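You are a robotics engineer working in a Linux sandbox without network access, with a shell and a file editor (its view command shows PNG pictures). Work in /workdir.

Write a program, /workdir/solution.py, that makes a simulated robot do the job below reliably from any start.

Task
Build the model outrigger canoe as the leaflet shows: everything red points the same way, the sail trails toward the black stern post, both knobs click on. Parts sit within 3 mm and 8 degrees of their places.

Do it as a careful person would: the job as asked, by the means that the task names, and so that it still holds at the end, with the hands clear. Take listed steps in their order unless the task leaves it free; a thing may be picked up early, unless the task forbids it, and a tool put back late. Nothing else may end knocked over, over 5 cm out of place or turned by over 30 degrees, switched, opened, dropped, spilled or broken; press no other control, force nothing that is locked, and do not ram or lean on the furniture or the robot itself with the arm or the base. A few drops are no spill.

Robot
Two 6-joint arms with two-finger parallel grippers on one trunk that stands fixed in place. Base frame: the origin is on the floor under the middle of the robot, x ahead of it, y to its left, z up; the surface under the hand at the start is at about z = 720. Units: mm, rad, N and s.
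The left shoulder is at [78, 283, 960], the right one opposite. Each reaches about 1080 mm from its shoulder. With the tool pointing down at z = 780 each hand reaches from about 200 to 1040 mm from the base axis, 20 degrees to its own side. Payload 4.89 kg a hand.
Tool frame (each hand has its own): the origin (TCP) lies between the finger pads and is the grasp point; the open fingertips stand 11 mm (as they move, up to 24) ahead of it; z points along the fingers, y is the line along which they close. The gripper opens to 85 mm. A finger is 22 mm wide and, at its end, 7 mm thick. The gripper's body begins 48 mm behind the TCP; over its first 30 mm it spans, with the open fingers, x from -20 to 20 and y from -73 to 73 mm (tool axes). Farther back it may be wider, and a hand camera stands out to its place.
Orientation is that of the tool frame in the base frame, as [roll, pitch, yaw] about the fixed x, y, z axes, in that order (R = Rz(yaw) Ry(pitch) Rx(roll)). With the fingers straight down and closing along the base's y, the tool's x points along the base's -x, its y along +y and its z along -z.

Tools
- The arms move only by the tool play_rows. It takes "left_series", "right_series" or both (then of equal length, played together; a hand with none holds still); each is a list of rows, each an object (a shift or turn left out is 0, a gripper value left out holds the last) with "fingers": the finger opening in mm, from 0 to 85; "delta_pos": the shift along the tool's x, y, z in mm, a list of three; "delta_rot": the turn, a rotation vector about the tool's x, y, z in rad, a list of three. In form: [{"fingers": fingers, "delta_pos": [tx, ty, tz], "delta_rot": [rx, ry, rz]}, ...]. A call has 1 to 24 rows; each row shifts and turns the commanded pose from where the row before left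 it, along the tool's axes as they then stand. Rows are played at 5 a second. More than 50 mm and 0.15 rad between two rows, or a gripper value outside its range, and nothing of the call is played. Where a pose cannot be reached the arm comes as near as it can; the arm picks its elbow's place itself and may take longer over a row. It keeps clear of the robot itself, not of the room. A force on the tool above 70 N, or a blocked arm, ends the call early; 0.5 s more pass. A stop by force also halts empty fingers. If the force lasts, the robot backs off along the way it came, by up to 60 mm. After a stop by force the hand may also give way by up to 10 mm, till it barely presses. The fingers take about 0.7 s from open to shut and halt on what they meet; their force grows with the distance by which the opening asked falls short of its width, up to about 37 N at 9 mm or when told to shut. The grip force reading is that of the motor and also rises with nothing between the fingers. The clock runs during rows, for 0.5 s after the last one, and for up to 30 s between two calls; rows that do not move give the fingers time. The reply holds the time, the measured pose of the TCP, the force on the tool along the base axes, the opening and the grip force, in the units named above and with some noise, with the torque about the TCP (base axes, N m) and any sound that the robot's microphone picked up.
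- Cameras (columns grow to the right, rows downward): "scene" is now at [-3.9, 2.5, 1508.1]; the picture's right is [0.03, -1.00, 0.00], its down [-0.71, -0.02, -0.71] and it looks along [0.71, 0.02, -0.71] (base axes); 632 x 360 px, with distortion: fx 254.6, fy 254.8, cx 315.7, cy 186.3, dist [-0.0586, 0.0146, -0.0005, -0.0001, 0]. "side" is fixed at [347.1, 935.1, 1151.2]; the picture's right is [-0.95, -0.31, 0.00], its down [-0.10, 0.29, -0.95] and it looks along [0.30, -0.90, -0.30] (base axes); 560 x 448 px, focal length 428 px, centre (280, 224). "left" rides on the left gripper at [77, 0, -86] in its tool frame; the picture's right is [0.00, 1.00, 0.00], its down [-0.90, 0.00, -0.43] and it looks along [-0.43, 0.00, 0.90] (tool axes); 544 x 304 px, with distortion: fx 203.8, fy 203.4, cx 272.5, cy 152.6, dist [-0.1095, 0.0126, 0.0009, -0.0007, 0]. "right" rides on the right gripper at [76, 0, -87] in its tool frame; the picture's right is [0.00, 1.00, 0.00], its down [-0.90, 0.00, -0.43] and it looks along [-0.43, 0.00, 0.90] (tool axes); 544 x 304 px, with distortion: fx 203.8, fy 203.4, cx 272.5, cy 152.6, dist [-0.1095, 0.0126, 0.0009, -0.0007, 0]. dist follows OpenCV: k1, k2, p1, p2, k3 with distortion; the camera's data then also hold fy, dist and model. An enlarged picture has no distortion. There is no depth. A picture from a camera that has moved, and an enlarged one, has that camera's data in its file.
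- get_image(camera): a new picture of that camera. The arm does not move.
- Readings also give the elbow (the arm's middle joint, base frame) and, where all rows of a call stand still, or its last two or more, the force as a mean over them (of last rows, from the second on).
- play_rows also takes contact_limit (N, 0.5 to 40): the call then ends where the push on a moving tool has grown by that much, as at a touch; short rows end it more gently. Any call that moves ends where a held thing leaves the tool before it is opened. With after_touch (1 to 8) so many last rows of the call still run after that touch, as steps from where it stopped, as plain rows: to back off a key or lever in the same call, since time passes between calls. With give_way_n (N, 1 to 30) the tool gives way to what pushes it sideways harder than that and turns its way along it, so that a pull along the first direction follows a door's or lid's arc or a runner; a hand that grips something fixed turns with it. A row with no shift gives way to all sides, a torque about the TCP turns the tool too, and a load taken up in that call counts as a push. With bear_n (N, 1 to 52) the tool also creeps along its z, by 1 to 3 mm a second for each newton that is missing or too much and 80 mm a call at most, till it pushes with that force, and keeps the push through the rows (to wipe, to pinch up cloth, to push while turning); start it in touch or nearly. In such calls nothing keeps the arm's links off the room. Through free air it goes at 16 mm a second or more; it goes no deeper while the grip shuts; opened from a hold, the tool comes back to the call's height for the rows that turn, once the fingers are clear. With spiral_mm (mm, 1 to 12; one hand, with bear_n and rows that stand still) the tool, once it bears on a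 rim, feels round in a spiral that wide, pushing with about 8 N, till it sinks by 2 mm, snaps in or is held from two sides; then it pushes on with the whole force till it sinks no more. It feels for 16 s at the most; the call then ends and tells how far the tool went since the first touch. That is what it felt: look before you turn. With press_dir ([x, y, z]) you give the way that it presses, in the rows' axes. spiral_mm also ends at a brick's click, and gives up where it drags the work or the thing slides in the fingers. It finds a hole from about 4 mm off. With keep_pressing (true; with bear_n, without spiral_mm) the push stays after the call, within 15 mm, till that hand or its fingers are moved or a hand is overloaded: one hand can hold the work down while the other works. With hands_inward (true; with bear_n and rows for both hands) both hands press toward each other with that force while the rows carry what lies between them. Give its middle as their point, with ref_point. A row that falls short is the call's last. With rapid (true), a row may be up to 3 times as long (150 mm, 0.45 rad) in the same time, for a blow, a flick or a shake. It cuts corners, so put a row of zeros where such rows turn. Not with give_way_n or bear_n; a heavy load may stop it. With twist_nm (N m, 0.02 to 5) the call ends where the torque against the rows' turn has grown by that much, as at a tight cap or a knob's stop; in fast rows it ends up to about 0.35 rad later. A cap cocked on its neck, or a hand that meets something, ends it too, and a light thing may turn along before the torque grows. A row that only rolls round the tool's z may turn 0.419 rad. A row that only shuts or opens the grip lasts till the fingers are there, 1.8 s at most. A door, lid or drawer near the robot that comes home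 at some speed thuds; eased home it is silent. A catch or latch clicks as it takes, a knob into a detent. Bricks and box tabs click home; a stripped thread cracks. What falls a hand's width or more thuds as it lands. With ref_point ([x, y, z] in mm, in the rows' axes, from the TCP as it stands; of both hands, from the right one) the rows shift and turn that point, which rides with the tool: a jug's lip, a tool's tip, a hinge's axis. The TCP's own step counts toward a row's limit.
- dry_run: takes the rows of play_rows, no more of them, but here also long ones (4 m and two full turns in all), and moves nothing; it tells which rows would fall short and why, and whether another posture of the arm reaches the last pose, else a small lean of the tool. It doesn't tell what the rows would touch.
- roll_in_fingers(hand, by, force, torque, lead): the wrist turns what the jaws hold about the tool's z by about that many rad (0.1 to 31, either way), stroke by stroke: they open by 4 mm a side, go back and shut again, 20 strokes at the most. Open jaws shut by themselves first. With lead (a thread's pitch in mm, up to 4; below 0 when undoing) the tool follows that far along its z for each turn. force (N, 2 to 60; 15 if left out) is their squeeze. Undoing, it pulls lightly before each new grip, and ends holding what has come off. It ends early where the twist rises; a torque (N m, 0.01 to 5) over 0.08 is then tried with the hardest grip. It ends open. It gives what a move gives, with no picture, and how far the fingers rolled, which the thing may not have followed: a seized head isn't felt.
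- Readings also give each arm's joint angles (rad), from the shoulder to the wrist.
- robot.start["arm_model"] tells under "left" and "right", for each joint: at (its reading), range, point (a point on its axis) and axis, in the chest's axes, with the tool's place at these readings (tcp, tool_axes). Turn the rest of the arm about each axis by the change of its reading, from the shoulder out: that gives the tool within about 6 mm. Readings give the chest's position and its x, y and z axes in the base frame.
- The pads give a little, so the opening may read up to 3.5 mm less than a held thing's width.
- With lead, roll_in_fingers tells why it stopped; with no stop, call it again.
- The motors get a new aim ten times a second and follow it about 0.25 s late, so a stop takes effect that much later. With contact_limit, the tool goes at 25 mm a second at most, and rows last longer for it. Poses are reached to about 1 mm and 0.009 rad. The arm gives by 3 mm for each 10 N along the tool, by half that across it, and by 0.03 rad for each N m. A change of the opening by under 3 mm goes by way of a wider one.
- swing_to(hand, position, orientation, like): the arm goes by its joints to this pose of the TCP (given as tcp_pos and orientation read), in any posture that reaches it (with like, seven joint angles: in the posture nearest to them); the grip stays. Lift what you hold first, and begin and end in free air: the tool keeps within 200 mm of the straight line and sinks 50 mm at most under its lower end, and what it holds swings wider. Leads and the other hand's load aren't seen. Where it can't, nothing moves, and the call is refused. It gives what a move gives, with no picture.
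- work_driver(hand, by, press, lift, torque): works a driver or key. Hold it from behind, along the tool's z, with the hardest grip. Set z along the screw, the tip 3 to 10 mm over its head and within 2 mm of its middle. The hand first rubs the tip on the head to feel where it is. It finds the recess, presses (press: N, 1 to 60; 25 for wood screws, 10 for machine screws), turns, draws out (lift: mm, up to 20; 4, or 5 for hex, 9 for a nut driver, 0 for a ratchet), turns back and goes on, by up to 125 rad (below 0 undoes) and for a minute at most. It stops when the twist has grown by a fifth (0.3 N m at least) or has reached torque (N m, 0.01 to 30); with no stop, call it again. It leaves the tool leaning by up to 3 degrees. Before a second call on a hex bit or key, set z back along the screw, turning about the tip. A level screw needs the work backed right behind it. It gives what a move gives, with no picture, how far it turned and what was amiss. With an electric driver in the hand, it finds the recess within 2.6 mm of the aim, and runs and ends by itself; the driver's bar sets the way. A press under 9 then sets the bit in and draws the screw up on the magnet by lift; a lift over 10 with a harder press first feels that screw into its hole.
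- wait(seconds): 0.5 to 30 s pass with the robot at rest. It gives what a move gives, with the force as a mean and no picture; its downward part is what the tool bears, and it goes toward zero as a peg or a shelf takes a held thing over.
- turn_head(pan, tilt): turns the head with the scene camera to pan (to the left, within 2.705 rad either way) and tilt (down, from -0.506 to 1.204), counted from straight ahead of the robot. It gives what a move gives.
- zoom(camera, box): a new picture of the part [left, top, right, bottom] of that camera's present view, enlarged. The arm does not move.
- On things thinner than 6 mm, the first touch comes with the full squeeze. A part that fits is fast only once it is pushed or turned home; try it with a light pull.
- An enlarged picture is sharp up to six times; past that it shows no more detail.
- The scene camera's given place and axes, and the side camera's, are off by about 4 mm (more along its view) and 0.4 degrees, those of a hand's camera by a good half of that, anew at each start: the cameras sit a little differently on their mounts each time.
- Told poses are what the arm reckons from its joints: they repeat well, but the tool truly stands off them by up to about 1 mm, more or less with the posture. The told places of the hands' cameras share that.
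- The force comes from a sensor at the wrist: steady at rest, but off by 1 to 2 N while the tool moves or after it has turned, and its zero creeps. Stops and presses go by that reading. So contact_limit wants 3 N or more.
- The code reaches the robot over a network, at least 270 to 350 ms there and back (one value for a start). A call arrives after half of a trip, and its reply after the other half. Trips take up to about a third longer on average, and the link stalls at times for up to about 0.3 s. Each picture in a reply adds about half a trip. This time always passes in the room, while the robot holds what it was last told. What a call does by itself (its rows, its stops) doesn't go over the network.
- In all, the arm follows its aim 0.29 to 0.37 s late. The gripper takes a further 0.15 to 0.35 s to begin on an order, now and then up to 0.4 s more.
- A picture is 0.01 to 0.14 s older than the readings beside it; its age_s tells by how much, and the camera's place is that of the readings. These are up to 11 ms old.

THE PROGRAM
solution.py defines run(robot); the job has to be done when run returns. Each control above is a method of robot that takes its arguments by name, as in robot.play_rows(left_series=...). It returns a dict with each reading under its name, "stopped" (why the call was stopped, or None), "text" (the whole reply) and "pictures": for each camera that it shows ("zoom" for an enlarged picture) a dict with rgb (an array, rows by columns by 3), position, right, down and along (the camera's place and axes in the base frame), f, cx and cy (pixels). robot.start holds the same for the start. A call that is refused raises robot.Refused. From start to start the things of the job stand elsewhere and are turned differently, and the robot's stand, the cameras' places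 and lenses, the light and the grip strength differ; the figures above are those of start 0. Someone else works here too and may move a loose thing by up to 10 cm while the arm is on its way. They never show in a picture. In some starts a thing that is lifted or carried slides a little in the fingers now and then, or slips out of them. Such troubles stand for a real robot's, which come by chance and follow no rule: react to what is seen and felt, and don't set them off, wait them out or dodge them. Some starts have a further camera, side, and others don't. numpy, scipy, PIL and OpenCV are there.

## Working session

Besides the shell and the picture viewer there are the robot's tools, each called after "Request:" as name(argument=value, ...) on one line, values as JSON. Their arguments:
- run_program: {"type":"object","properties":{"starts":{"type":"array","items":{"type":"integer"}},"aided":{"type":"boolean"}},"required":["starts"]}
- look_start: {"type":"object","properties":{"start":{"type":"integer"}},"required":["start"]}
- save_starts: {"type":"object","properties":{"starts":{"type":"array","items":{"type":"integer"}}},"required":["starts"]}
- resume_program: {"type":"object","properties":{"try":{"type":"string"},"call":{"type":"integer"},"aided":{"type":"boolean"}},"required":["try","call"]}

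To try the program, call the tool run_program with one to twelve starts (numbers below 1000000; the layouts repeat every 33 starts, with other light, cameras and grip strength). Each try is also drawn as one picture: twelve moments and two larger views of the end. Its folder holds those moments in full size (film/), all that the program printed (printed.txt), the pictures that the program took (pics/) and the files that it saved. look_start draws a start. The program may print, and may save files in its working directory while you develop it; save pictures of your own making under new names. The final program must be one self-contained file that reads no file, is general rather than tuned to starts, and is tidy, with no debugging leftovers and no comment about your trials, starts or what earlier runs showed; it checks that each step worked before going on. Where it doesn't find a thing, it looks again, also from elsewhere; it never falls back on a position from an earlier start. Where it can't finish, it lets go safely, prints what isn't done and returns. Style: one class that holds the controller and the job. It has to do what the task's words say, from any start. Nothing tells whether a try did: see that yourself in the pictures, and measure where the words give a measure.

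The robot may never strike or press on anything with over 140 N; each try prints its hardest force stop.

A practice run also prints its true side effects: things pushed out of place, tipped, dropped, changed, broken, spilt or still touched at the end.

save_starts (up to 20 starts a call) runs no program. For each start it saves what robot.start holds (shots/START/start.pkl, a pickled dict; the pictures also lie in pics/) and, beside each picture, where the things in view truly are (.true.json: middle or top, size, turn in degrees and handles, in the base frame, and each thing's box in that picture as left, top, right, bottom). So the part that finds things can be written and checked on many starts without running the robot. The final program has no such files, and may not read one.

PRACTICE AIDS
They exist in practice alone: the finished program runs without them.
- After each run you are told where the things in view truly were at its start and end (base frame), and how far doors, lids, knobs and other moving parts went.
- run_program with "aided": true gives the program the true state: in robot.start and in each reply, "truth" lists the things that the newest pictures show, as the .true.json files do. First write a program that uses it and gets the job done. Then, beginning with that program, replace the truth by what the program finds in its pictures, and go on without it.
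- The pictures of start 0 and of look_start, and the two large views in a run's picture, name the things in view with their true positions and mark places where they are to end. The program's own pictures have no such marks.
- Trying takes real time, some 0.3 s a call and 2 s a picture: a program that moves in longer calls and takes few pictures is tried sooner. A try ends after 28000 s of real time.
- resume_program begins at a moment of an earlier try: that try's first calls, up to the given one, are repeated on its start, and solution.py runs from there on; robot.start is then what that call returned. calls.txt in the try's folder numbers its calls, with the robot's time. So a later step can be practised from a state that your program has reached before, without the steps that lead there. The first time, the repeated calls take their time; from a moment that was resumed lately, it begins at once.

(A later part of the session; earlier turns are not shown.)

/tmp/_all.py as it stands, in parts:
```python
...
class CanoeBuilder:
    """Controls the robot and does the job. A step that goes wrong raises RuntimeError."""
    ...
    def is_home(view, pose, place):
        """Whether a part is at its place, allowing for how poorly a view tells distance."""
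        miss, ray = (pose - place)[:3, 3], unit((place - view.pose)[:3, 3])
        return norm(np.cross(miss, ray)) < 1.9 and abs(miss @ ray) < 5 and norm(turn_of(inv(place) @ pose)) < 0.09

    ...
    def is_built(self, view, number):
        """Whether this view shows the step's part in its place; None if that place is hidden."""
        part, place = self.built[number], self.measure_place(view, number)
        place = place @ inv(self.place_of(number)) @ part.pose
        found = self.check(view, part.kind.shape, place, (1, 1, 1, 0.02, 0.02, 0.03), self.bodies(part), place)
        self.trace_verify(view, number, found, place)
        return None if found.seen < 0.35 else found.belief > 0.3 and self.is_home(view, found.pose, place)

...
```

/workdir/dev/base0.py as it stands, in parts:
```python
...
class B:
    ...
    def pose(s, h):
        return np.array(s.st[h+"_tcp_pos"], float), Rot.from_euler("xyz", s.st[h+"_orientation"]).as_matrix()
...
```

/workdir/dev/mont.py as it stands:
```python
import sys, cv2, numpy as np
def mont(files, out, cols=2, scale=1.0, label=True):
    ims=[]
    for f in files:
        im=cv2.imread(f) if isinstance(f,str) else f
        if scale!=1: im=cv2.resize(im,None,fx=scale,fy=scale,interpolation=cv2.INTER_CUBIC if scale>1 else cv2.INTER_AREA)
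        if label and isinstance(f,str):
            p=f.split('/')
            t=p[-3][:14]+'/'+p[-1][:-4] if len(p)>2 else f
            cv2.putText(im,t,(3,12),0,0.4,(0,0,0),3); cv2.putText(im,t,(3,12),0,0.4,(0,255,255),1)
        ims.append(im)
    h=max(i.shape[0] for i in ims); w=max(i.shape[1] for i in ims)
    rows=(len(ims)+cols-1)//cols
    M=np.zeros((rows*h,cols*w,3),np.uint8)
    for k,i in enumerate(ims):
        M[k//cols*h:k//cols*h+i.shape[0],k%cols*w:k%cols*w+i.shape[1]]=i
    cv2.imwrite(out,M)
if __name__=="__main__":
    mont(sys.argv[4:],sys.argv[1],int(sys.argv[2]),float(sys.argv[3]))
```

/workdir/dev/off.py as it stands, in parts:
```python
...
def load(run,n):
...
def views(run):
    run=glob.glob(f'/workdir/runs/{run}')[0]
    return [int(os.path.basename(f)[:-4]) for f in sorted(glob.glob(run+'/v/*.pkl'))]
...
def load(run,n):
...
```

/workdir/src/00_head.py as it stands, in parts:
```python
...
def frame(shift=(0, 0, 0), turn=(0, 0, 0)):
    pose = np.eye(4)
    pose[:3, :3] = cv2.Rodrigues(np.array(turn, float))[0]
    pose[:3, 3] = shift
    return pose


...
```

View /workdir/start0/pics/000_side.png

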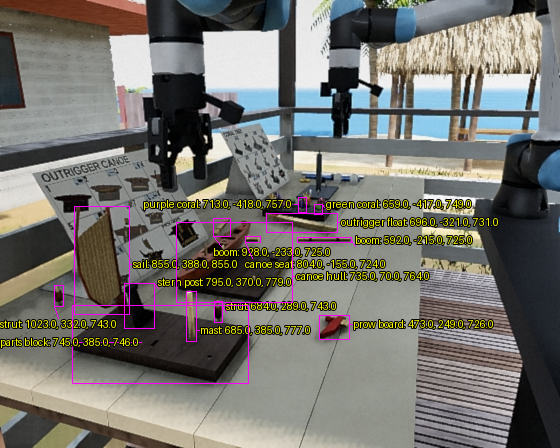

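```bash
cd /workdir && for r in 016_start19 018_start81; do grep -n "mast" runs/$r/log.txt | cut -c1-200 | head -20; awk '/STEP 10/{s=1} /STEP 11/{s=0} s' runs/$r/log.txt | cut -c1-200; done; grep -n "mast" src/00_head.py
```

```text
14:    mast [777.6 376.4 778. ] up [0. 0. 1.] b 1.00 err [-1.4 -0.6  1. ]
114:[226 t=522 c=66] STEP 10 mast
115:[229 t=528 c=67] PICK mast left cost 1.4 None w 10 tilt 10 at [779.3 377.  778. ] b 1.00 err [ 0.3 -0.   1. ]
119:[236 t=543 c=67] TROUBLE the mast has slipped ['holding']
130:    mast [836.5 289.7 725.6] up [-1. -0.  0.] b 0.59 err [ 11.5   6.7 -11.4]
131:    mast [813.7 276.5 747.5] up [-1.  0.  0.] b 0.71 err [-11.3  -6.5  10.5]
132:    mast [731.  122.1 737.5] up [-1. -0.  0.] b 0.53 err [ -94.  -160.9    0.5]
133:[252 t=569 c=78] EXAMINED mast close [814. 277. 748.] merits ['0.72', '0.70'] at [824.9 283.2 738.3] up [0.1 1.  0.3]  err [-0.1  0.2  1.3] yaw 62 tilt 105
134:[255 t=580 c=79] PICK mast left cost 6.2 None w 10 tilt 29 at [824.7 283.  738.3] b 0.85 err [-0.3  0.   1.3]
146:      mast [-0.4,0.1,0.0] [-0.1,-0.2,0.0]° s0.73 err [0.2 0.  0.4] across s0.71
149:      mast [1.3,-0.5,0.0] [0.3,0.7,0.0]° s0.79 err [ 0.4 -0.4  0.8] across s0.71
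[226 t=522 c=66] STEP 10 mast
[229 t=528 c=67] PICK mast left cost 1.4 None w 10 tilt 10 at [779.3 377.  778. ] b 1.00 err [ 0.3 -0.   1. ]
[232 t=534 c=67]   grasped left w 9.6 miss [-0.4,-0.2,-0.1] [0.1,0.3,-0.2]° F [-0.4, 0.1, -0.2]
  [235] stopped: stopped in row 8 (left hand): the held thing left the tool; the commanded pose is now the measured one
[235 t=540 c=67] TROUBLE the left hand was stopped in row 8 (left hand): the held thing left the tool; the commanded pose is now the measured one ['build', 'insert', 'travel']
[236 t=543 c=67] TROUBLE the mast has slipped ['holding']
    fixture hull ['0.54', '0.54']
    fixture block ['0.83']
    fixture leaflet ['0.49']
    fixture rack ['0.79']
[246] t=548 cpu=72 looked round missing []
    hull [885.4  69.7 720.4] [ -0.    0.  -90.3] err None
    block [837.9 380.  720.3] [ -0.2  -0.1 -85.9] err None
    leaflet [1030.3   55.4  720.4] [ -0.1  -0.  -91.3] err None
    rack [ 838.8 -446.2  720.5] [ -0.   -0.2 -90.4] err None
    sail [948.1 392.3 855.3] up [ 0. -0.  1.] b 0.91 err [0.1 0.3 0.3]
    mast [836.5 289.7 725.6] up [-1. -0.  0.] b 0.59 err [ 11.5   6.7 -11.4]
    mast [813.7 276.5 747.5] up [-1.  0.  0.] b 0.71 err [-11.3  -6.5  10.5]
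    mast [731.  122.1 737.5] up [-1. -0.  0.] b 0.53 err [ -94.  -160.9    0.5]
[252 t=569 c=78] EXAMINED mast close [814. 277. 748.] merits ['0.72', '0.70'] at [824.9 283.2 738.3] up [0.1 1.  0.3]  err [-0.1  0.2  1.3] yaw 62 tilt 105
[255 t=580 c=79] PICK mast left cost 6.2 None w 10 tilt 29 at [824.7 283.  738.3] b 0.85 err [-0.3  0.   1.3]
[258 t=587 c=79]   grasped left w 10.0 miss [0.2,0.6,-1.1] [0.0,0.0,0.2]° F [-0.9, 0.1, 0.6]
[263 t=598 c=79]  hand [-0.1,0.4,0.1] [-0.3,-0.2,0.4]° s0.58 w 10.0 err0 [0.8 0.4 0.7] err [0.8 0.4 0.7] yaw -7 tilt 180 | hull [-0.1,-0.5,0.5] s0.67
      off [-0.8,1.3,33.3] [0.3,0.2,-0.1]° F [0.3, -0.3, 0.4]
[266 t=606 c=80]  hand [0.0,0.3,0.0] [-0.2,0.0,0.3]° s0.67 w 9.6 err0 [0.  0.1 0.7] err [0.  0.1 0.7] yaw -6 tilt 180 | hull [-0.4,0.0,0.8] s0.65
      off [-0.2,0.5,-0.1] [0.2,0.4,-0.2]° F [0.4, 0.3, 0.1]
[269 t=610 c=80]   VERIFY True [0.3,0.2,0.0] [-0.3,0.0,-0.1]° b 0.66 seen 0.80 goal-truth [0.7 0.  1. ] yaw -6 tilt 180 | hull [0.2,-0.1,0.6] s0.65
15:    mast [640.2 356.3 777.9] up [-0.  0.  1.] b 0.98 err [-0.8  0.3  0.9]
100:    mast [639.3 355.9 777.9] up [-0.  0.  1.] b 0.98 err [-1.7 -0.1  0.9]
165:[300 t=732 c=113] STEP 10 mast
166:[303 t=738 c=115] PICK mast left cost 0.9 None w 10 tilt 0 at [640.4 355.9 777.9] b 0.98 err [-0.6 -0.1  0.9]
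168:[308 t=749 c=115] DROPPING mast row 2 of 14
169:[309 t=753 c=115] TROUBLE the mast has slipped ['build', 'insert', 'holding']
180:    mast [705.8 217.4 725.4] up [-1. -0.  0.] b 0.70 err [-1.2  0.4  0.4]
195:[325 t=782 c=122] STEP 10 mast
196:[331 t=798 c=129] EXAMINED mast close [706. 217. 725.] merits ['0.72', '0.72'] at [706.8 217.4 725.5] up [ 1.  -0.1 -0. ] flat err [-0.2  0.4  0.5] yaw -110 tilt 90
197:[335 t=817 c=130] PICK mast right cost 8.8 None w 10 tilt 10 at [706.6 217.2 725.3] b 0.84 err [-0.4  0.2  0.3]
209:      mast [0.3,-0.2,0.0] [0.2,0.1,0.0]° s0.70 err [0.3 0.1 0.9] across s0.74
212:      mast [1.2,0.5,0.0] [-0.2,0.6,0.0]° s0.67 err [-0.4 -0.1  0.8] across s0.74
[300 t=732 c=113] STEP 10 mast
[303 t=738 c=115] PICK mast left cost 0.9 None w 10 tilt 0 at [640.4 355.9 777.9] b 0.98 err [-0.6 -0.1  0.9]
[306 t=745 c=115]   grasped left w 9.7 miss [0.0,0.0,0.5] [-0.1,0.0,-0.1]° F [0.0, -0.3, 0.0]
[308 t=749 c=115] DROPPING mast row 2 of 14
[309 t=753 c=115] TROUBLE the mast has slipped ['build', 'insert', 'holding']
    fixture hull ['0.65', '0.65']
    fixture block ['0.93']
    fixture leaflet ['0.50']
    fixture rack ['0.84']
[319] t=759 cpu=118 looked round missing []
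    hull [786.2  69.2 720.3] [ -0.   0. -90.] err None
    block [699.6 357.9 720.2] [ -0.1   0.  -87.8] err None
    leaflet [932.4  85.2 720.3] [ -0.   -0.1 -89.1] err None
    rack [ 739.3 -446.3  720.4] [  0.   -0.1 -90. ] err None
    sail [810.6 365.9 855.5] up [ 0. -0.  1.] b 0.94 err [0.6 0.9 0.5]
    mast [705.8 217.4 725.4] up [-1. -0.  0.] b 0.70 err [-1.2  0.4  0.4]
[319 t=759 c=118] REVIEW
[320 t=759 c=119]   VERIFY True [-0.1,0.4,0.0] [0.8,0.0,-0.2]° b 0.90 seen 0.95 goal-truth [ 1.  -0.8  0.4] yaw -90 tilt 0 | hull [0.0,-0.1,0.0] s0.71
[320 t=759 c=119]   VERIFY True [0.2,0.0,0.0] [0.2,0.2,0.0]° b 0.83 seen 0.22 goal-truth [ 1.1 -0.7  0.4] yaw -87 tilt 0 | hull [0.0,0.1,0.0] s0.74
[322 t=772 c=120]   VERIFY True [-0.3,0.0,0.0] [0.2,0.6,0.0]° b 0.85 seen 0.60 goal-truth [0.3 0.3 0.4] yaw -87 tilt 0 | hull [-1.0,-0.8,0.0] s0.75
[322 t=772 c=120]   VERIFY True [-0.6,0.2,0.2] [0.4,-0.3,0.3]° b 0.66 seen 0.28 goal-truth [-0.  -1.8  0.4] yaw -61 tilt 0 | hull [1.1,0.9,0.2] s0.74
[325 t=782 c=121]   VERIFY True [-0.9,-0.3,0.2] [-0.6,-0.3,-0.6]° b 0.60 seen 0.66 goal-truth [ 0.2 -1.2  0.4] yaw -61 tilt 0 | hull [-0.6,0.2,-0.9] s0.59
[325 t=782 c=121]   VERIFY True [-0.3,-0.1,-0.1] [-0.1,1.0,0.0]° b 0.73 seen 0.86 goal-truth [ 0.7 -0.8  0.4] yaw 90 tilt 0 | hull [0.5,0.0,0.0] s0.75
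[325 t=782 c=121]   VERIFY True [0.1,-0.2,-0.2] [-0.1,0.0,0.0]° b 0.90 seen 0.85 goal-truth [ 0.7 -0.8  0.4] yaw 90 tilt 0 | hull [0.0,0.0,0.0] s0.74
[325 t=782 c=121]   VERIFY True [0.3,0.2,0.2] [0.3,-0.1,0.0]° b 0.79 seen 1.00 goal-truth [ 1.2 -0.8 -0.1] yaw -171 tilt 0 | hull [0.0,0.0,0.0] s0.75
[325 t=782 c=121]   VERIFY True [0.5,0.1,0.1] [0.1,-0.1,0.0]° b 0.79 seen 1.00 goal-truth [ 1.1 -0.8 -0.1] yaw 143 tilt 0 | hull [0.0,0.0,0.0] s0.74
[325 t=782 c=122]   VERIFY True [0.3,0.2,0.1] [-0.3,1.0,-0.7]° b 0.87 seen 0.99 goal-truth [ 0.2 -0.8  0.9] yaw 89 tilt 0 | hull [-0.1,0.0,0.0] s0.74
[325 t=782 c=122]   VERIFY True [0.3,0.4,0.0] [0.5,0.0,0.4]° b 0.79 seen 0.94 goal-truth [ 0.  -0.8  0.9] yaw -90 tilt 0 | hull [0.0,0.0,0.0] s0.74
[325 t=782 c=122]   VERIFY True [0.0,-0.6,-0.4] [-0.1,-0.5,-0.6]° b 0.87 seen 0.95 goal-truth [ 1.5 -0.9  0.4] yaw -90 tilt 0 | hull [0.1,0.2,0.0] s0.74
[325 t=782 c=122] REVIEWED [0, 1, 2, 3, 4, 5, 6, 7, 8, 9]
[325 t=782 c=122] STEP 10 mast
[331 t=798 c=129] EXAMINED mast close [706. 217. 725.] merits ['0.72', '0.72'] at [706.8 217.4 725.5] up [ 1.  -0.1 -0. ] flat err [-0.2  0.4  0.5] yaw -110 tilt 90
[335 t=817 c=130] PICK mast right cost 8.8 None w 10 tilt 10 at [706.6 217.2 725.3] b 0.84 err [-0.4  0.2  0.3]
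[338 t=824 c=130]   grasped right w 9.7 miss [0.4,0.3,-0.2] [-0.1,0.1,0.1]° F [-0.3, 0.1, 0.6]
[343 t=836 c=131]  hand [0.8,0.4,0.6] [-0.1,-0.1,0.2]° s0.58 w 9.7 err0 [ 0.2 -0.4 -0.1] err [ 0.3  0.  -0.9] yaw 61 tilt 180 | hull [-0.9,-0.7,-0.4] s0.65
      off [0.0,0.7,33.6] [-0.1,0.0,-0.2]° F [1.1, 0.9, 0.7]
[347 t=846 c=131]  hand [-0.1,0.2,0.2] [-0.1,-0.1,0.2]° s0.52 w 9.7 err0 [ 0.9  0.2 -0.1] err [0.9 0.3 0. ] yaw 61 tilt 180 | hull [-0.3,0.0,-0.4] s0.56
      off [-0.5,0.7,-0.5] [0.4,0.7,-0.1]° F [-0.6, 0.0, 2.0]
[350 t=851 c=131]   VERIFY True [0.1,0.2,-0.1] [0.0,-0.2,0.0]° b 0.76 seen 0.64 goal-truth [0.6 0.  0.9] yaw 61 tilt 180 | hull [0.3,0.0,-0.6] s0.58
192:IN_BLOCK = [("mast", frame((0, -60, 5))), ("stern post", frame((30, 50, 22))),
237:    "mast": [lathe(PALE, [(3.8, 0), (5.1, 2.3), (5.1, 102.7), (3.8, 105)])],
296:    kind_of("mast", 1, [frame(Z * 52.5) @ turn @ frame(Z * -52.5) for turn in EITHER_END],
312:         ("mast", (MAST_X, 0, MAST_FOOT)), ("sail", (MAST_X, 0, SAIL_FOOT))]
319:    """Once let go, the sail leans as far as the play of its socket and of the mast allows."""
```

```bash
cd /workdir && cat src/00_head.py
```

```text
"""Builds the model outrigger canoe with two arms, in the order of the leaflet.

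Colour proposes where the parts lie; fitting the edges of their shapes to the pictures confirms
and measures them. A planner picks grips that reach and keep clear of everything seen, and sets
a part down or hands it over where one grip will not do. Each part is measured in the fingers,
lined up over its pegs or hole, lowered by feel and looked at afterwards.

Units are mm, rad and N. A pose is a 4 x 4 matrix, in the base frame unless said otherwise.
"""

from functools import lru_cache
from itertools import combinations_with_replacement, product
from types import SimpleNamespace

import cv2
import numpy as np
from numpy.linalg import inv, norm
from scipy import ndimage
from scipy.sparse.csgraph import dijkstra
from scipy.spatial import ConvexHull
from scipy.spatial.distance import cdist
from scipy.spatial.transform import Rotation

X, Y, Z = np.eye(3)
SIDE = {"left": 1, "right": -1}
OTHER = {"left": "right", "right": "left"}


# ---------------------------------------------------------------- geometry

def unit(vector):
    return vector / np.maximum(norm(vector, axis=-1, keepdims=True), 1e-9)


def ramp(value, low, high):
    return np.clip((value - low) / (high - low), 0, 1)


def frame(shift=(0, 0, 0), turn=(0, 0, 0)):
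    pose = np.eye(4)
    pose[:3, :3] = cv2.Rodrigues(np.array(turn, float))[0]
    pose[:3, 3] = shift
    return pose


def axes_frame(origin, y, z):
    """The pose with this z axis whose y axis comes nearest to y."""
    pose = frame(origin)
    x = unit(np.cross(y, z))
    pose[:3, :3] = np.c_[x, np.cross(unit(z), x), unit(z)]
    return pose


def apply(pose, points):
    return np.asarray(points, float) @ pose[:3, :3].T + pose[:3, 3]


def turn_of(pose):
    return Rotation.from_matrix(pose[:3, :3]).as_rotvec()


def spins(count):
    return [frame(turn=Z * 2 * np.pi * k / count) for k in range(count)]


def ring(centre, radius):
    return np.array([centre + radius * spin[:3, 0] for spin in spins(12)])


def solid(colour, points):
    """A convex piece of a shape, with its face planes and its edges."""
    points = np.array(points, float)
    hull = ConvexHull(points)
    planes, face = np.unique(hull.equations.round(5), axis=0, return_inverse=True)
    face = face.ravel()
    links = np.array([(corners[k - 1], corners[k - 2], face[i], face[near[k]])
                      for i, (corners, near) in enumerate(zip(hull.simplices, hull.neighbors))
                      for k in range(3) if face[i] < face[near[k]]])
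    bend = (planes[links[:, 2], :3] * planes[links[:, 3], :3]).sum(1)
    return SimpleNamespace(colour=colour, points=points[hull.vertices], planes=planes,
                           edges=points[links[:, :2]], faces=links[:, 2:], sharp=bend < 0.55,
                           low=points.min(0), high=points.max(0))


def box(colour, xs, ys, zs):
    return solid(colour, list(product(xs, ys, zs)))


def rounded_box(colour, middle, halves, radius):
    corner = np.array(halves) - radius + radius * unit(np.array(list(product((0.0, 1.0), repeat=3))))
    return solid(colour, np.concatenate([middle + corner * signs for signs in product((1, -1), repeat=3)]))


def plate(colour, outline, ys):
    return solid(colour, [(x, y, z) for x, z in outline for y in ys])


def lathe(colour, profile, x=0, y=0):
    angles = np.arange(20) * np.pi / 10
    return solid(colour, [(x + r * np.cos(a), y + r * np.sin(a), z)
                          for r, z in profile for a in angles])


def peg(x, y, z, radius, height):
    shoulder = z + height - np.sign(height) * 0.6 * radius
    return lathe(PALE, [(radius, z), (radius, shoulder), (0.68 * radius, z + height)], x, y)


def hole(x, y, zs, radius):
    return lathe(BLACK, [(radius, zs[0] - 0.03), (radius, zs[1] + 0.03)], x, y)


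def recess(xs, ys, z):
    return box(BLACK, xs, ys, (z - 3, z + 0.03))


def boat(colour, deck, stations):
    """A hull, the same fore and aft, from (x, half beam, keel height) at its stations."""
    return solid(colour, [(fore * x, side * beam * share, keel + (deck - keel) * level)
                          for x, beam, keel in stations for fore in (1, -1) for side in (1, -1)
                          for share, level in ((1, 1), (0.97, 0.5), (0.7, 0))])


def spar(start, end, radius):
    across = np.cross(unit(np.array([end[0] - start[0], 0.0, end[1] - start[1]])), Y)
    return solid(BROWN, [np.array([x, 0, z]) + radius * (across * np.cos(a) + Y * np.sin(a))
                         for x, z in (start, end) for a in np.arange(12) * np.pi / 6])


def tenon(colour):
    return solid(colour, [*product((-8, 8), (-3, 3), (0, -10.6)),
                          *product((-6.9, 6.9), (-1.9, 1.9), [-12])])


def corners_of(shape):
    return np.concatenate([piece.points for piece in shape])


def middle_of(shape):
    corners = corners_of(shape)
    return (corners.min(0) + corners.max(0)) / 2


def fingertip(width):
    """How far the fingertips stand ahead of the TCP at this opening."""
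    return np.sqrt(57.5 ** 2 - (width / 2 - 5.6) ** 2) - 33.0


@lru_cache(maxsize=None)
def finger_shape(width):
    """The two pads, followed by a generous outline of the links that carry them."""
    tip, half = fingertip(width), width / 2
    arc = [(side * (6 + 5 * np.cos(a)), tip - 5 + 5 * np.sin(a))
           for a in np.linspace(0, np.pi / 2, 6) for side in (1, -1)]
    outline = arc + [(11, tip - 37), (-11, tip - 37)]
    shape = [plate(PAD, outline, (side * (half + 0.1), side * (half + 6.7))) for side in (1, -1)]
    for side in (1, -1):
        links = [(half, tip - 36), (half + 33, tip - 42), (72, -80), (4, -80), (half, tip - 50)]
        shape += [box(UNSEEN, (-8, 8), (side * (half + 6), side * (half + 16)), (tip - 40, tip - 14)),
                  solid(UNSEEN, [(x, side * y, z) for y, z in links for x in (-21, 21)])]
    return shape + [box(UNSEEN, (-21, 21), (-40, 40), (-80, -47)),
                    box(UNSEEN, (-42, 42), (-42, 42), (-300, -80))]


# ---------------------------------------------------------------- the kit

TABLE, PALE, RED, BROWN, DARK, BLACK, PAD, PAPER, UNSEEN = range(9)
# Lightness, yellowness and redness of each of these, counted from the table's.
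TINT = np.array([(0, 0, 0), (0.2, 0.38, 0.13), (-0.7, 0.6, 1.4), (-1.2, 0.5, 0.55), (-1.3, -0.12, 0.1),
                 (-2.4, -0.1, 0), (-1.6, -0.15, 0), (0.1, -0.1, 0), (0, 0, 0)])
# How far a pale, red, brown or dark pixel (rows) speaks for a surface of these colours (columns).
LOOKS_LIKE = np.array([(1, 0, 0.2, 0), (0.2, 1, 0.7, 0), (0.3, 0.7, 1, 0), (0, 0, 0, 1)])

# The canoe's frame: x toward the bow, y away from the float, z up from the table.
DECK, CHOCK, FLOAT_Y, BOOM_X, SLOT_X, MAST_X, SEAT_X = 68, 24, -115, 70, 150, 26, -26
MAST_FOOT, MAST_LENGTH, SAIL_FOOT = 44, 105, 117
HULL = [
    boat(BROWN, DECK, [(0, 26, 21), (60, 25.1, 21), (120, 19.9, 23), (164, 11.1, 33), (190, 3.5, 50)]),
    box(DARK, (-125, 125), (-145, 45), (0, 12)),
    solid(RED, [(x, y, z) for x, y in ((125.5, -16), (125.5, 16), (137.5, 0)) for z in (DECK - 1, DECK + 0.1)]),
    recess((-59, 11), (-19, 19), DECK), recess((41, 59), (-19, 19), DECK),
    hole(MAST_X, 0, (DECK - 3, DECK), 5.25),
    *[piece for end in (1, -1) for piece in (
        recess((end * 83, end * 121), (-12, 12), DECK),
        recess((end * SLOT_X - 8.3, end * SLOT_X + 8.3), (-3.3, 3.3), DECK),
        box(DARK, (end * BOOM_X - 8, end * BOOM_X + 8), (FLOAT_Y - 11, FLOAT_Y + 11), (9, CHOCK)),
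        peg(end * BOOM_X, 0, DECK, 3, 21), peg(end * BOOM_X, FLOAT_Y, CHOCK, 3, 8),
        peg(SEAT_X, end * 22.5, DECK, 2, 11))]]
BLOCK = [box(DARK, (-65, 65), (-135, 135), (0, 22)), recess((-38.5, -21.5), (-8.6, -1.4), 22),
         hole(-35, -110, (19, 22), 3.7), hole(35, -110, (19, 22), 3.7),
         hole(0, -60, (19, 22), 5.6), peg(40, 110, 22, 4.6, 30)]
IN_BLOCK = [("mast", frame((0, -60, 5))), ("stern post", frame((30, 50, 22))),
            ("sail", frame((40, 110, 22), Y * -0.035)), ("prow board", frame((-30, -5, 22))),
            ("strut", frame((-35, -110, 33))), ("strut", frame((35, -110, 33)))]
LEAN = frame(turn=X * -0.474)
LEAFLET = [plate(PAPER, [(-210, 0), (210, 0), (210, 2), (-210, 2)], (3, 193)),
           *[solid(colour, apply(LEAN, list(product(*spans)))) for colour, *spans in (
               (PAPER, (-210, 210), (0, 3), (0, 297)), (BLACK, (92, 164), (-0.1, 2), (14, 76)),
               *[(DARK, (-201, 201), (-0.1, 2), (z - 0.5, z + 0.5)) for z in (9, 94, 179, 264)],
               *[(DARK, (x - 0.5, x + 0.5), (-0.1, 2), (94, 264)) for x in (-201, -100, 0, 100, 201)])]]
RACK = [box(BLACK, (-55, 55), (-110, 110), (0, 24))]
FIXTURES = {"hull": HULL, "block": BLOCK, "leaflet": LEAFLET, "rack": RACK}
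CLEAR_FIT = {"hull": 0.4, "block": 0.5, "leaflet": 0.35, "rack": 0.6}
BESIDE = {"block": ((-410, -210), (-240, 120)), "leaflet": ((-120, 90), (130, 180)),
          "rack": ((440, -130), (610, 40))}
# Places where a fallen part may lean against something.
NOOKS = [*[("hull", (x, y, 25)) for x, y in product((-130, 130), (20, -120))],
         *[("block", (0, y, 25)) for y in (-80, 80)], *[("leaflet", (x, -20, 25)) for x in (-110, 110)]]
WORK_AREA = np.array([(-478, -430), (560, 352)])
# Room that is left to the railing behind the table and to the kit that the rack belongs to.
KEEP_OUT = {"hull": [box(UNSEEN, (-900, 1400), (385, 600), (0, 450))],
            "rack": [box(UNSEEN, (-50, 170), (-105, 105), (0, 75)),
                     box(UNSEEN, (85, 180), (-140, 140), (0, 30)),
                     box(UNSEEN, (175, 800), (-140, 440), (0, 210)),
                     box(UNSEEN, (80, 800), (150, 440), (0, 270))]}

SAIL_CURVE = [(-8, 24), (-44, 34), (-74, 70), (-86, 122), (-81, 178), (-65, 228)]
SHAPES = {
    "float": [boat(PALE, 22, [(0, 12.6, 0), (40, 12.2, 0), (80, 10, 0), (110, 6.2, 3), (135, 2, 11)]),
              solid(RED, [(x, y, z) for x, y in ((85, -8.8), (85, 8.8), (130, 0)) for z in (21, 22.1)]),
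              hole(-90, 0, (0, 22), 3.25), hole(50, 0, (0, 22), 3.25)],
    "strut": [lathe(BROWN, [(7.15, -11), (7.15, 11)]),
              peg(0, 0, 10, 3, 13), peg(0, 0, -10, 3, -13)],
    "boom": [box(PALE, (-7, 7), (-77.5, 77.5), (-5, 5)),
             *[piece for end in (1, -1) for piece in (
                 box(BROWN, (-7.1, 7.1), (end * 35.8, end * 44.8), (-5.1, 5.1)),
                 hole(0, end * 57.5, (-5, 5), 3.4))]],
    "knob": [lathe(BROWN, [(9.5, 0), (9.5, 14.5), (8, 15.8), (2, 17)]), hole(0, 0, (0, 3), 3.3)],
    "seat": [box(PALE, (-15, 15), (-31, 31), (-4.5, 4.5)),
             hole(0, -22.5, (-4.5, 4.5), 2.6), hole(0, 22.5, (-4.5, 4.5), 2.6)],
    "stern post": [plate(BLACK, [(-30, 0), (12.5, 0), (14, 10), (-12, 30), (-36, 30)], (-5.3, 5.3)),
                   plate(BLACK, [(-36, 30), (-12, 30), (-26, 75), (-40, 75)], (-4.8, 4.8)),
                   rounded_box(BLACK, (-33, 0, 80), (11, 7, 6), 3), tenon(PALE)],
    "prow board": [plate(RED, [(-13.6, 0), (36.4, 0), (62.4, 14), (62.4, 18), (-13.6, 13)], (-6, 6)),
                   lathe(RED, [(5.2, 12), (5.7, 16), (4.8, 22)], 0.4),
                   lathe(RED, [(4.8, 22), (6.3, 27), (6.3, 31), (5, 33)], 0.4), tenon(PALE)],
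    "mast": [lathe(PALE, [(3.8, 0), (5.1, 2.3), (5.1, 102.7), (3.8, 105)])],
    "sail": [lathe(BROWN, [(9, 0), (9, 33), (6.5, 38.5)]), spar((0, 38), (0, 210), 3.3),
             *[spar(a, b, 2.2) for a, b in zip(SAIL_CURVE, SAIL_CURVE[1:])],
             plate(PALE, [(0, 41), *SAIL_CURVE[1:5], (0, 200)], (-0.5, 0.5))],
}


def kind_of(name, count, same, rests, floor, depth, holds):
    """A kind of part.

    same: the turns that leave it as it is; rests: the turns in which it can lie on a table;
    floor: the height on it that fingers must stay above when it is in place; depth: how far it
    slides home; holds: (closing axis, width, middle, half sizes, demerit) of faces to grip.
    """
    shape, resting = SHAPES[name], []
    for turn in rests:
        pose = frame(turn=turn) @ frame(-middle_of(shape))
        resting.append(frame(-Z * apply(pose, corners_of(shape))[:, 2].min()) @ pose)
    return SimpleNamespace(name=name, count=count, shape=shape, same=np.array(same), rests=resting,
                           usual=1 if name in ("float", "boom", "seat", "knob") else 2,
                           floor=floor, depth=depth, holds=holds)


def sighting(kind, pose, belief=0.7, plain=False):
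    """A part that is thought to lie at a pose; unless that is plain, it is examined before it is gripped."""
    return SimpleNamespace(kind=kind, pose=pose, belief=belief, plain=plain)


def centre_of(part):
    return apply(part.pose, middle_of(part.kind.shape))


LEVEL, QUARTER, HALF = np.zeros(3), np.pi / 2, np.pi
EITHER_END = [spin @ frame(turn=turn) for turn in (LEVEL, X * HALF) for spin in spins(24)]
SQUARE_TURNS = np.array([frame(turn=turn) @ spin for spin in spins(4) for turn in (
    LEVEL, X * HALF, X * QUARTER, X * -QUARTER, Y * QUARTER, Y * -QUARTER)])
KINDS = {kind.name: kind for kind in (
    kind_of("float", 1, spins(1), [LEVEL, X * 1.5, X * -1.5, X * HALF], 0, 8,
            [(Y, width, (x, 0, 16), (11, 6), demerit) for x, width, demerit in (
                (-10, 25, 0), (-50, 24, 0.7), (40, 24, 0.7), (-85, 20, 2.5), (85, 20, 2.5),
                (-112, 14, 4.5), (112, 14, 4.5))]
            + [(Z, 22, (x, 0, 11), (11, 8), demerit) for x, demerit in ((-10, 0.5), (-80, 3), (80, 3))]),
    kind_of("strut", 2, EITHER_END, [LEVEL, Y * QUARTER], -11, 12,
            [(Y, 15, (0, 0, 0), (2, 10), 0), (Z, 46, (0, 0, 0), (2, 2), 2)]),
    kind_of("boom", 2, spins(2), [LEVEL, Y * QUARTER], -5, 21,
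            [(X, 14, (0, y, 0), (11, 5), abs(y) / 40) for y in (0, -24, 24, -60, 60)]
            + [(Z, 10, (0, 0, 0), (7, 11), 0.5)]),
    kind_of("knob", 2, spins(24), [LEVEL, Y * QUARTER, X * HALF], 0, 11,
            [(Y, 19, (0, 0, 7), (2, 6.5), 0), (Z, 17, (0, 0, 8.5), (5, 5), 2)]),
    kind_of("seat", 1, spins(2), [LEVEL, Y * QUARTER], -4.5, 11,
            [(X, 30, (0, y, 0), (11, 4.5), abs(y) / 20) for y in (0, -19, 19)]
            + [(Y, 62, (0, 0, 0), (11, 4.5), 0.3), (Z, 9, (0, 0, 0), (15, 11), 1)]),
    kind_of("stern post", 1, spins(1), [X * QUARTER, X * -QUARTER, Y * -1.39, Y * 2.03], 0, 12,
            [(Y, 14, (-33, 0, 80), (10, 5), 0.2), (Y, 12, (-10, 0, 12), (14, 10), 0),
             (X, 22, (-33, 0, 80), (6, 5), 1), (unit(X + Z / 5), 22.5, (-26.5, 0, 42), (8, 4.8), 3)]),
    kind_of("prow board", 1, spins(1), [X * QUARTER, X * -QUARTER, Y * 0.39, (3.12, 0, -0.4)], 0, 12,
            [(Y, 12, (20, 0, 8), (11, 7), 0.3), (Y, 12.5, (-3, 0, 7), (10, 6), 0),
             (Z, 17, (28, 0, 8), (10, 6), 1.2), (X, 76, (24, 0, 12), (6, 6), 4),
             (X, 12.5, (0, 0, 29), (2, 3), 6)]),
    kind_of("mast", 1, [frame(Z * 52.5) @ turn @ frame(Z * -52.5) for turn in EITHER_END],
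            [Y * QUARTER], 40, DECK - MAST_FOOT,
            [(Y, 10, (0, 0, 90), (2, 12), 0), (Y, 10, (0, 0, 55), (2, 12), 0.5)]),
    kind_of("sail", 1, spins(1), [X * 1.6, X * -1.6], 0, MAST_FOOT + MAST_LENGTH - SAIL_FOOT,
            [(unit(Y + X * aslant), 18, (0, 0, 18), (4, 14), abs(aslant) / 5)
             for aslant in np.tan(np.radians((0, -30, 30, -60, 60)))]
            + [(unit(Y + X * aslant), 6.6, (0, 0, z), (2, 10), 2.5 + z / 100 + abs(aslant))
               for z, aslant in ((70, 0), (135, 0), (199, 0), (199, -0.45), (199, 0.45))]
            + [(X, 18, (0, 0, 6), (7, 10), 1), (unit(X - 0.32 * Z), 4.4, (-69, 0, 215.5), (11, 0.4), 6)]))}

STEPS = [("float", (20, FLOAT_Y, CHOCK)),
         *[("strut", (x, FLOAT_Y, DECK - 11)) for x in (BOOM_X, -BOOM_X)],
         *[("boom", (x, FLOAT_Y / 2, DECK + 5)) for x in (-BOOM_X, BOOM_X)],
         *[("knob", (x, 0, DECK + 10)) for x in (-BOOM_X, BOOM_X)],
         ("seat", (SEAT_X, 0, DECK + 4.5)),
         ("prow board", (SLOT_X, 0, DECK)), ("stern post", (-SLOT_X, 0, DECK)),
         ("mast", (MAST_X, 0, MAST_FOOT)), ("sail", (MAST_X, 0, SAIL_FOOT))]
# For each step, the earlier steps whose parts carry its own.
CARRIERS = {1: [0], 2: [0], 3: [0, 2], 4: [0, 1], 5: [0, 2, 3], 6: [0, 1, 4], 11: [10]}
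SNAP = 5.3      # how far a knob stands proud until it clicks on


def sag_of(kind):
    """Once let go, the sail leans as far as the play of its socket and of the mast allows."""
    return frame((-2.6, 0, 0), Y * -0.087) if kind.name == "sail" else np.eye(4)


def step_of(name):
    return [kind for kind, _ in STEPS].index(name)


# ---------------------------------------------------------------- the arms

UPPER_ARM, FOREARM, WRIST_ASIDE, WRIST_AHEAD, TOOL_LENGTH = 425, 392, 134, 100, 242
JOINT_LOW = np.array([-1.5, -0.35, 0.2, 0.6, 0.3, -2.98])
JOINT_HIGH = np.array([1.3, 1.85, 2.7, 4.6, 2.84, 2.98])
JOINT_COST = np.array([2.2, 2.2, 1.5, 1, 1, 0.8])
ROOMY = 14      # a gap that counts as wide
BACK_OFF = 40   # how far a hand stands back from a grip, along its fingers
LIFT = 45       # how far a part is lifted before it is carried
HOVER = 30      # how far above its pegs or hole it arrives
SURE = 0.5      # the belief above which a sighting counts as sure
SQUEEZE = 14    # how much narrower than a part the fingers are told to shut
TRIES = 6       # how often a step is begun before it is given up
DETOUR = 7      # how awkward it is to change grips, or to turn a part by gripping it


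def arm_root(hand):
    return np.array([60.0, 420 * SIDE[hand], 960])


def arm_frames(hand, joints):
    """The tool poses for rows of joint angles, and balls (centres, radii) around the links."""
    side = SIDE[hand]
    pan, lift, elbow, pitch, lean, roll = np.atleast_2d(joints).T[:, :, None]
    out = X * np.cos(pan) - Y * side * np.sin(pan)
    across = np.cross(Z, out)
    root = arm_root(hand) + 0 * out
    bend = root + UPPER_ARM * (out * np.sin(lift) + Z * np.cos(lift))
    cuff = bend + FOREARM * (out * np.sin(lift + elbow) + Z * np.cos(lift + elbow))
    ahead = out * np.cos(lift + elbow - pitch) - Z * np.sin(lift + elbow - pitch)
    aside = -side * across * WRIST_ASIDE
    wrist = cuff + aside + WRIST_AHEAD * ahead
    z = np.cross(across, ahead) * np.sin(lean) - side * across * np.cos(lean)
    x = side * np.cross(z, ahead) * np.sin(roll) - ahead * np.cos(roll)
    tools = np.tile(np.eye(4), (len(z), 1, 1))
    tools[:, :3] = np.stack([x, np.cross(z, x), z, wrist + TOOL_LENGTH * z], 2)
    links = [(root + aside, bend + aside, 6, 80), (bend + aside, bend, 3, 80), (bend, cuff, 10, 60),
             (cuff - 0.15 * aside, cuff + aside, 5, 56), (cuff + aside - 20 * ahead, wrist, 4, 55),
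             (wrist - 20 * z, wrist + 85 * z, 4, 53)]
    centres = np.concatenate([np.linspace(a, b, count, axis=1) for a, b, count, _ in links], 1)
    return tools, centres, np.concatenate([[radius] * count for _, _, count, radius in links])


def joints_for(hand, tools):
    """The elbow-up joint angles for tool poses, and whether they lie within the joints' range."""
    side, tools = SIDE[hand], np.reshape(tools, (-1, 4, 4))
    x, z = tools[:, :3, 0], tools[:, :3, 2]
    wrist = tools[:, :3, 3] - TOOL_LENGTH * z - arm_root(hand)
    heading = np.arctan2(wrist[:, 1], wrist[:, 0]) + side * np.arcsin(
        WRIST_ASIDE / np.maximum(norm(wrist[:, :2], axis=1), WRIST_ASIDE))
    out = np.c_[np.cos(heading), np.sin(heading), 0 * heading]
    across = np.cross(Z, out)
    ahead = unit(np.cross(z, across))
    cuff = wrist - WRIST_AHEAD * ahead
    far, high = (cuff * out).sum(1), cuff[:, 2]
    elbow = np.arccos(np.clip((far ** 2 + high ** 2 - UPPER_ARM ** 2 - FOREARM ** 2)
                              / (2 * UPPER_ARM * FOREARM), -1, 1))
    lift = np.arctan2(far, high) - np.arctan2(FOREARM * np.sin(elbow), UPPER_ARM + FOREARM * np.cos(elbow))
    joints = np.c_[-side * heading, lift, elbow,
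                   lift + elbow + np.arctan2(ahead[:, 2], (ahead * out).sum(1)),
                   np.arccos(np.clip(-side * (z * across).sum(1), -1, 1)),
                   np.arctan2(side * (x * np.cross(z, ahead)).sum(1), -(x * ahead).sum(1))]
    return joints, ((joints > JOINT_LOW) & (joints < JOINT_HIGH)).all(1)


@lru_cache(maxsize=None)
def hand_balls(width):
    """Balls (x, y, z, radius) around the gripper and its camera, with a margin, in the tool frame."""
    tip, half = fingertip(width), width / 2
    finger = [(x, half + y, tip - 0.5, 1.5) for x in (-10.5, 10.5) for y in (0.5, 6.3)]
    finger += [(x, half + 3.4, tip - back, 4.6) for x in (-7.6, 0, 7.6) for back in (3.6, 10, 17, 24, 32)]
    finger += [(0, half + 8, tip - back, 9) for back in (23, 33)]
    finger += [(x, half + y, tip - back, 12) for x in (-6, 6) for y, back in ((11, 45), (24, 51))]
    finger += [(x, (half + 21) / 2, (tip - 122) / 2, 13) for x in (-12, 12)]
    finger += [(0, half / 2 + 41, tip - 68, 16), (0, 58, -64 - half / 2, 17)]
    body = [(0, y, -68, 25) for y in (-18, 0, 18)]
    body += [(0, 0, -105, 47), (0, 0, -135, 49), (-45, 0, -100, 28), (55, 0, -112, 15), (82, 0, -98, 27)]
    return np.r_[finger, np.array(finger) * (1, -1, 1, 1), body]


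@lru_cache(maxsize=None)
def part_balls(name):
    """Balls (x, y, z, radius) that cover a part."""
    balls = []
    for piece in SHAPES[name]:
        counts = np.ceil((piece.high - piece.low) / 15).astype(int)
        cell = (piece.high - piece.low) / counts
        centres = piece.low + (np.array(list(np.ndindex(*counts))) + 0.5) * cell
        outside = (centres @ piece.planes[:, :3].T + piece.planes[:, 3]).max(1)
        balls += [(*centre, norm(cell) / 2) for centre in centres[outside < norm(cell) / 2]]
    return np.array(balls)


@lru_cache(maxsize=None)
def marks_of(name):
    """Points just under a part's surface, counted from its middle, and their colours."""
    random, shape = np.random.default_rng(0), SHAPES[name]
    points, colours = [], []
    for piece in shape:
        if piece.colour != BLACK or shape[0].colour == BLACK:
            inner = random.dirichlet(np.full(len(piece.points), 1.5 / len(piece.points)), 200) @ piece.points
            points += list(inner - np.clip(inner - piece.points.mean(0), -0.8, 0.8))
            colours += [piece.colour] * len(inner)
    points, chosen = np.array(points), [len(points) - 1]
    while len(chosen) < 48:
        chosen.append(cdist(points, points[chosen]).min(1).argmax())
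    return points[chosen] - middle_of(shape), np.array(colours)[chosen]


def carried(tools, balls):
    """Where tool-frame balls are at each of these tool poses."""
    return balls[:, :3] @ tools[:, :3, :3].transpose(0, 2, 1) + tools[:, None, :3, 3]


def gap_to_bodies(centres, radii, bodies, gaps):
    """Narrows each gap to the distance between its set of balls and the (shape, pose) bodies."""
    gaps, count = np.minimum(gaps, ROOMY), centres.shape[1]
    live = np.flatnonzero(gaps > -ROOMY)
    points, radii, owner = centres[live].reshape(-1, 3), np.tile(radii, len(live)), np.repeat(live, count)
    for shape, pose in bodies:
        corners, near = apply(pose, corners_of(shape)), np.arange(len(points))
        for axis in (2, 1, 0):
            low, high = corners[:, axis].min(), corners[:, axis].max()
            near = near[abs(points[near, axis] - (low + high) / 2) < (high - low) / 2 + radii[near] + ROOMY]
        if not len(near):
            continue
        local = apply(inv(pose), points[near])
        for piece in shape:
            rough = norm(local - np.clip(local, piece.low, piece.high), axis=1)
            close = np.flatnonzero(rough - radii[near] < gaps[owner[near]])
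            exact = (local[close] @ piece.planes[:, :3].T + piece.planes[:, 3]).max(1)
            np.minimum.at(gaps, owner[near[close]], np.maximum(rough[close], exact) - radii[near[close]])
    return gaps


def gap_to_balls(centres, radii, others, other_radii):
    gaps = (cdist(centres.reshape(-1, 3), others) - other_radii).min(1)
    return (gaps.reshape(centres.shape[:2]) - radii).min(1)


def gap_to_own_arm(hand, joints, kind, poses, gaps):
    """Narrows each gap to the distance between the arm in one posture and a part at one pose, less a margin."""
    _, centres, radii = arm_frames(hand, joints)
    centres = (centres - poses[:, None, :3, 3]) @ poses[:, :3, :3]
    return gap_to_bodies(centres, radii + ROOMY, [(kind.shape, np.eye(4))], gaps)


def headings(kind, pose, count):
    """Turns about the vertical in which to try a part; one will do for an upright round one."""
    return np.arange(1 if len(kind.same) > 2 and abs(pose[2, 2]) > 0.9 else count) * 2 * np.pi / count


def clears(name, grips, widths):
    """Whether the open hand can move in to each of these grips without touching the part."""
    free = np.ones(len(grips), bool)
    for width, back in product(set(widths), (0, 12, 25)):
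        rows, balls = widths == width, hand_balls(opening_for(width))
        free[rows] &= gap_to_bodies(carried(grips[rows] @ frame(-Z * back), balls), balls[:, 3],
                                    [(SHAPES[name], np.eye(4))], np.ones(rows.sum())) > 0
    return free


def cheapest(costs, widths):
    """The indices of up to forty cheap grips, with the different widths taking turns."""
    ranks = ((costs < costs[:, None]) & (widths == widths[:, None])).sum(1)
    return np.argsort(costs + ranks / 4)[:40]


def opening_for(width):
    return min(float(width) + 10, 85.0)


@lru_cache(maxsize=None)
def grips_of(name):
    """Ways to grip a part: tool poses in its frame, widths, demerits, and which are square-on.

    For each direction of approach, the pads are placed to cover the most of the faces while
    they keep above one or two of the surfaces that the part may lie or be mounted on.
    """
    kind, grips = KINDS[name], {}
    floors = np.array([rest[2] for rest in kind.rests] + [(0, 0, 1, -kind.floor)])
    shifts = np.array(list(product(np.arange(-12, 12.1, 1.5), np.arange(-6, 14.1, 0.5))))
    for number, (axis, width, middle, (half_a, half_b), demerit) in enumerate(kind.holds):
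        a, b = (np.cross(Y, axis), Y) if axis[2] else (np.cross(Z, axis), Z)
        face = np.array([u * half_a * a + v * half_b * b for u, v in product(np.linspace(-1, 1, 9), repeat=2)])
        options = []
        for degrees in range(0, 360, 10):
            ahead = a * np.sin(np.radians(degrees)) - b * np.cos(np.radians(degrees))
            aside = np.cross(axis, ahead)
            behind = shifts[:, 1:] - face @ ahead
            inside = np.clip(np.minimum(11 - abs(face @ aside - shifts[:, :1]), behind) / 2 + 0.5, 0, 1)
            cover = (inside * np.clip((22 - behind) / 4, -1, 1)).mean(1) - shifts ** 2 @ (0.003, 0.0002)
            tips = middle + shifts[:, :1] * aside + shifts[:, 1:] * ahead
            sweep = 11 * abs(floors[:, :3] @ aside) + (opening_for(width) / 2 + 7) * abs(floors[:, :3] @ axis)
            above = (tips @ floors[:, :3].T + floors[:, 3] - sweep > 1.7) & (floors[:, :3] @ ahead < -0.1)
            above = np.c_[above, np.full(len(tips), degrees % 90 == 0)]
            for i, j in combinations_with_replacement(range(above.shape[1]), 2):
                allowed = cover * (above[:, i] & above[:, j])
                options.append((allowed.max(), degrees, allowed.argmax(), tips[allowed.argmax()], ahead))
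        for (cover, degrees, index, tip, ahead), flip in product(options, (1, -1)):
            if cover > 0.14:
                pose = axes_frame(tip - fingertip(width) * ahead, flip * axis, ahead)
                grips[number, degrees, index, flip] = (
                    pose, width, demerit + 4 * (1 - cover) ** 2, degrees % 30 == 0)
    poses, widths, demerits, plain = map(np.array, zip(*grips.values()))
    free = clears(name, poses, widths)
    return SimpleNamespace(poses=poses[free], widths=widths[free], demerits=demerits[free], plain=plain[free])
```

```bash
cd /workdir && cat > /tmp/sb.py <<'E'
exec(open('/workdir/dev/off.py').read())
def tv(self,view,number,f,place): self.out=(f.support,f.belief,f.seen,self.is_home(view,f.pose,place))
CanoeBuilder.trace_verify=tv
for run in ['025_start31','019_start105','019_start100','023_start31','023_start64','023_start97','023_start21','018_start85','016_start42']:
    for n in views(run):
        d=pickle.load(open(f'/workdir/runs/{run}/v/{n:03d}.pkl','rb'))
        if 'verify' in d['stack'] and 'insert' in d['stack'] and 11 in d['world']['built']:
            try:
                b,v,d=load(run,n); r=b.is_built(v,11); o1=b.out
                # negative: the sail shifted by 12 mm up, 10 degrees turned
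                outs=[]
                for T in (frame(Z*14),frame(turn=Z*0.3),frame((12,8,0))):
                    b,v,d=load(run,n); b.built[11].pose=b.built[11].pose@T; b.is_built(v,11); outs.append('%.2f/%.2f/%s'%(b.out[0],b.out[1],b.out[3]))
                s=[t for t in d['truth'] if t['name']=='sail']
                print(run,n,r,'s%.2f b%.2f seen%.2f %s'%o1,s and (s[0]['centre'],s[0]['yaw'],s[0]['tilt']),outs)
            except Exception as e: print(run,n,e)
E
OMP_NUM_THREADS=1 python3 /tmp/sb.py
```

```text
025_start31 100 False s0.31 b0.27 seen1.00 True ([727.0, 154.0, 947.0], -89.0, 5) ['0.31/0.29/True', '0.17/0.17/True', '0.15/0.15/True']
025_start31 102 True s0.78 b0.55 seen0.99 True ([727.0, 154.0, 947.0], -89.0, 5) ['0.52/0.34/True', '0.47/0.28/True', '0.14/0.05/True']
025_start31 142 True s0.52 b0.52 seen1.00 True ([730.0, 154.0, 947.0], -90.0, 5) ['0.43/0.43/True', '0.17/0.17/True', '0.21/0.18/True']
025_start31 144 True s0.72 b0.72 seen0.98 True ([730.0, 154.0, 947.0], -90.0, 5) ['0.54/0.54/True', '0.43/0.37/True', '0.11/0.08/True']
019_start105 353 False s0.29 b0.29 seen1.00 True ([781.0, 47.0, 947.0], -87.0, 5) ['0.52/0.44/False', '0.17/0.16/True', '0.18/0.16/True']
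019_start105 355 True s0.46 b0.46 seen1.00 True ([781.0, 47.0, 947.0], -87.0, 5) ['0.27/0.22/True', '0.26/0.13/True', '0.15/0.09/True']
019_start100 400 False s0.54 b0.54 seen1.00 False ([788.0, 95.0, 948.0], -96.0, 5) ['0.53/0.53/False', '0.19/0.18/True', '0.24/0.24/True']
019_start100 402 False s0.59 b0.47 seen1.00 False ([788.0, 95.0, 948.0], -96.0, 5) ['0.24/0.12/True', '0.33/0.17/True', '0.29/0.16/True']
019_start100 526 False s0.14 b0.14 seen1.00 True ([758.0, 117.0, 809.0], -139.0, 88) ['0.13/0.13/True', '0.19/0.19/True', '0.25/0.25/True']
019_start100 528 False s0.09 b0.04 seen1.00 True ([758.0, 117.0, 809.0], -139.0, 88) ['0.06/0.02/True', '0.05/0.02/True', '0.07/0.03/True']
023_start21 372 True s0.42 b0.42 seen1.00 True ([788.0, 95.0, 948.0], -92.0, 5) ['0.42/0.42/False', '0.15/0.15/True', '0.35/0.35/True']
023_start21 374 True s0.77 b0.60 seen1.00 True ([788.0, 95.0, 948.0], -92.0, 5) ['0.27/0.14/True', '0.32/0.17/True', '0.18/0.08/True']
018_start85 391 True s0.45 b0.45 seen1.00 True ([886.0, 95.0, 948.0], -90.0, 5) ['0.44/0.44/True', '0.15/0.15/True', '0.22/0.22/True']
016_start42 332 True s0.41 b0.41 seen1.00 True ([735.0, 47.0, 947.0], -90.0, 5) ['0.41/0.41/True', '0.15/0.15/True', '0.15/0.14/True']
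```

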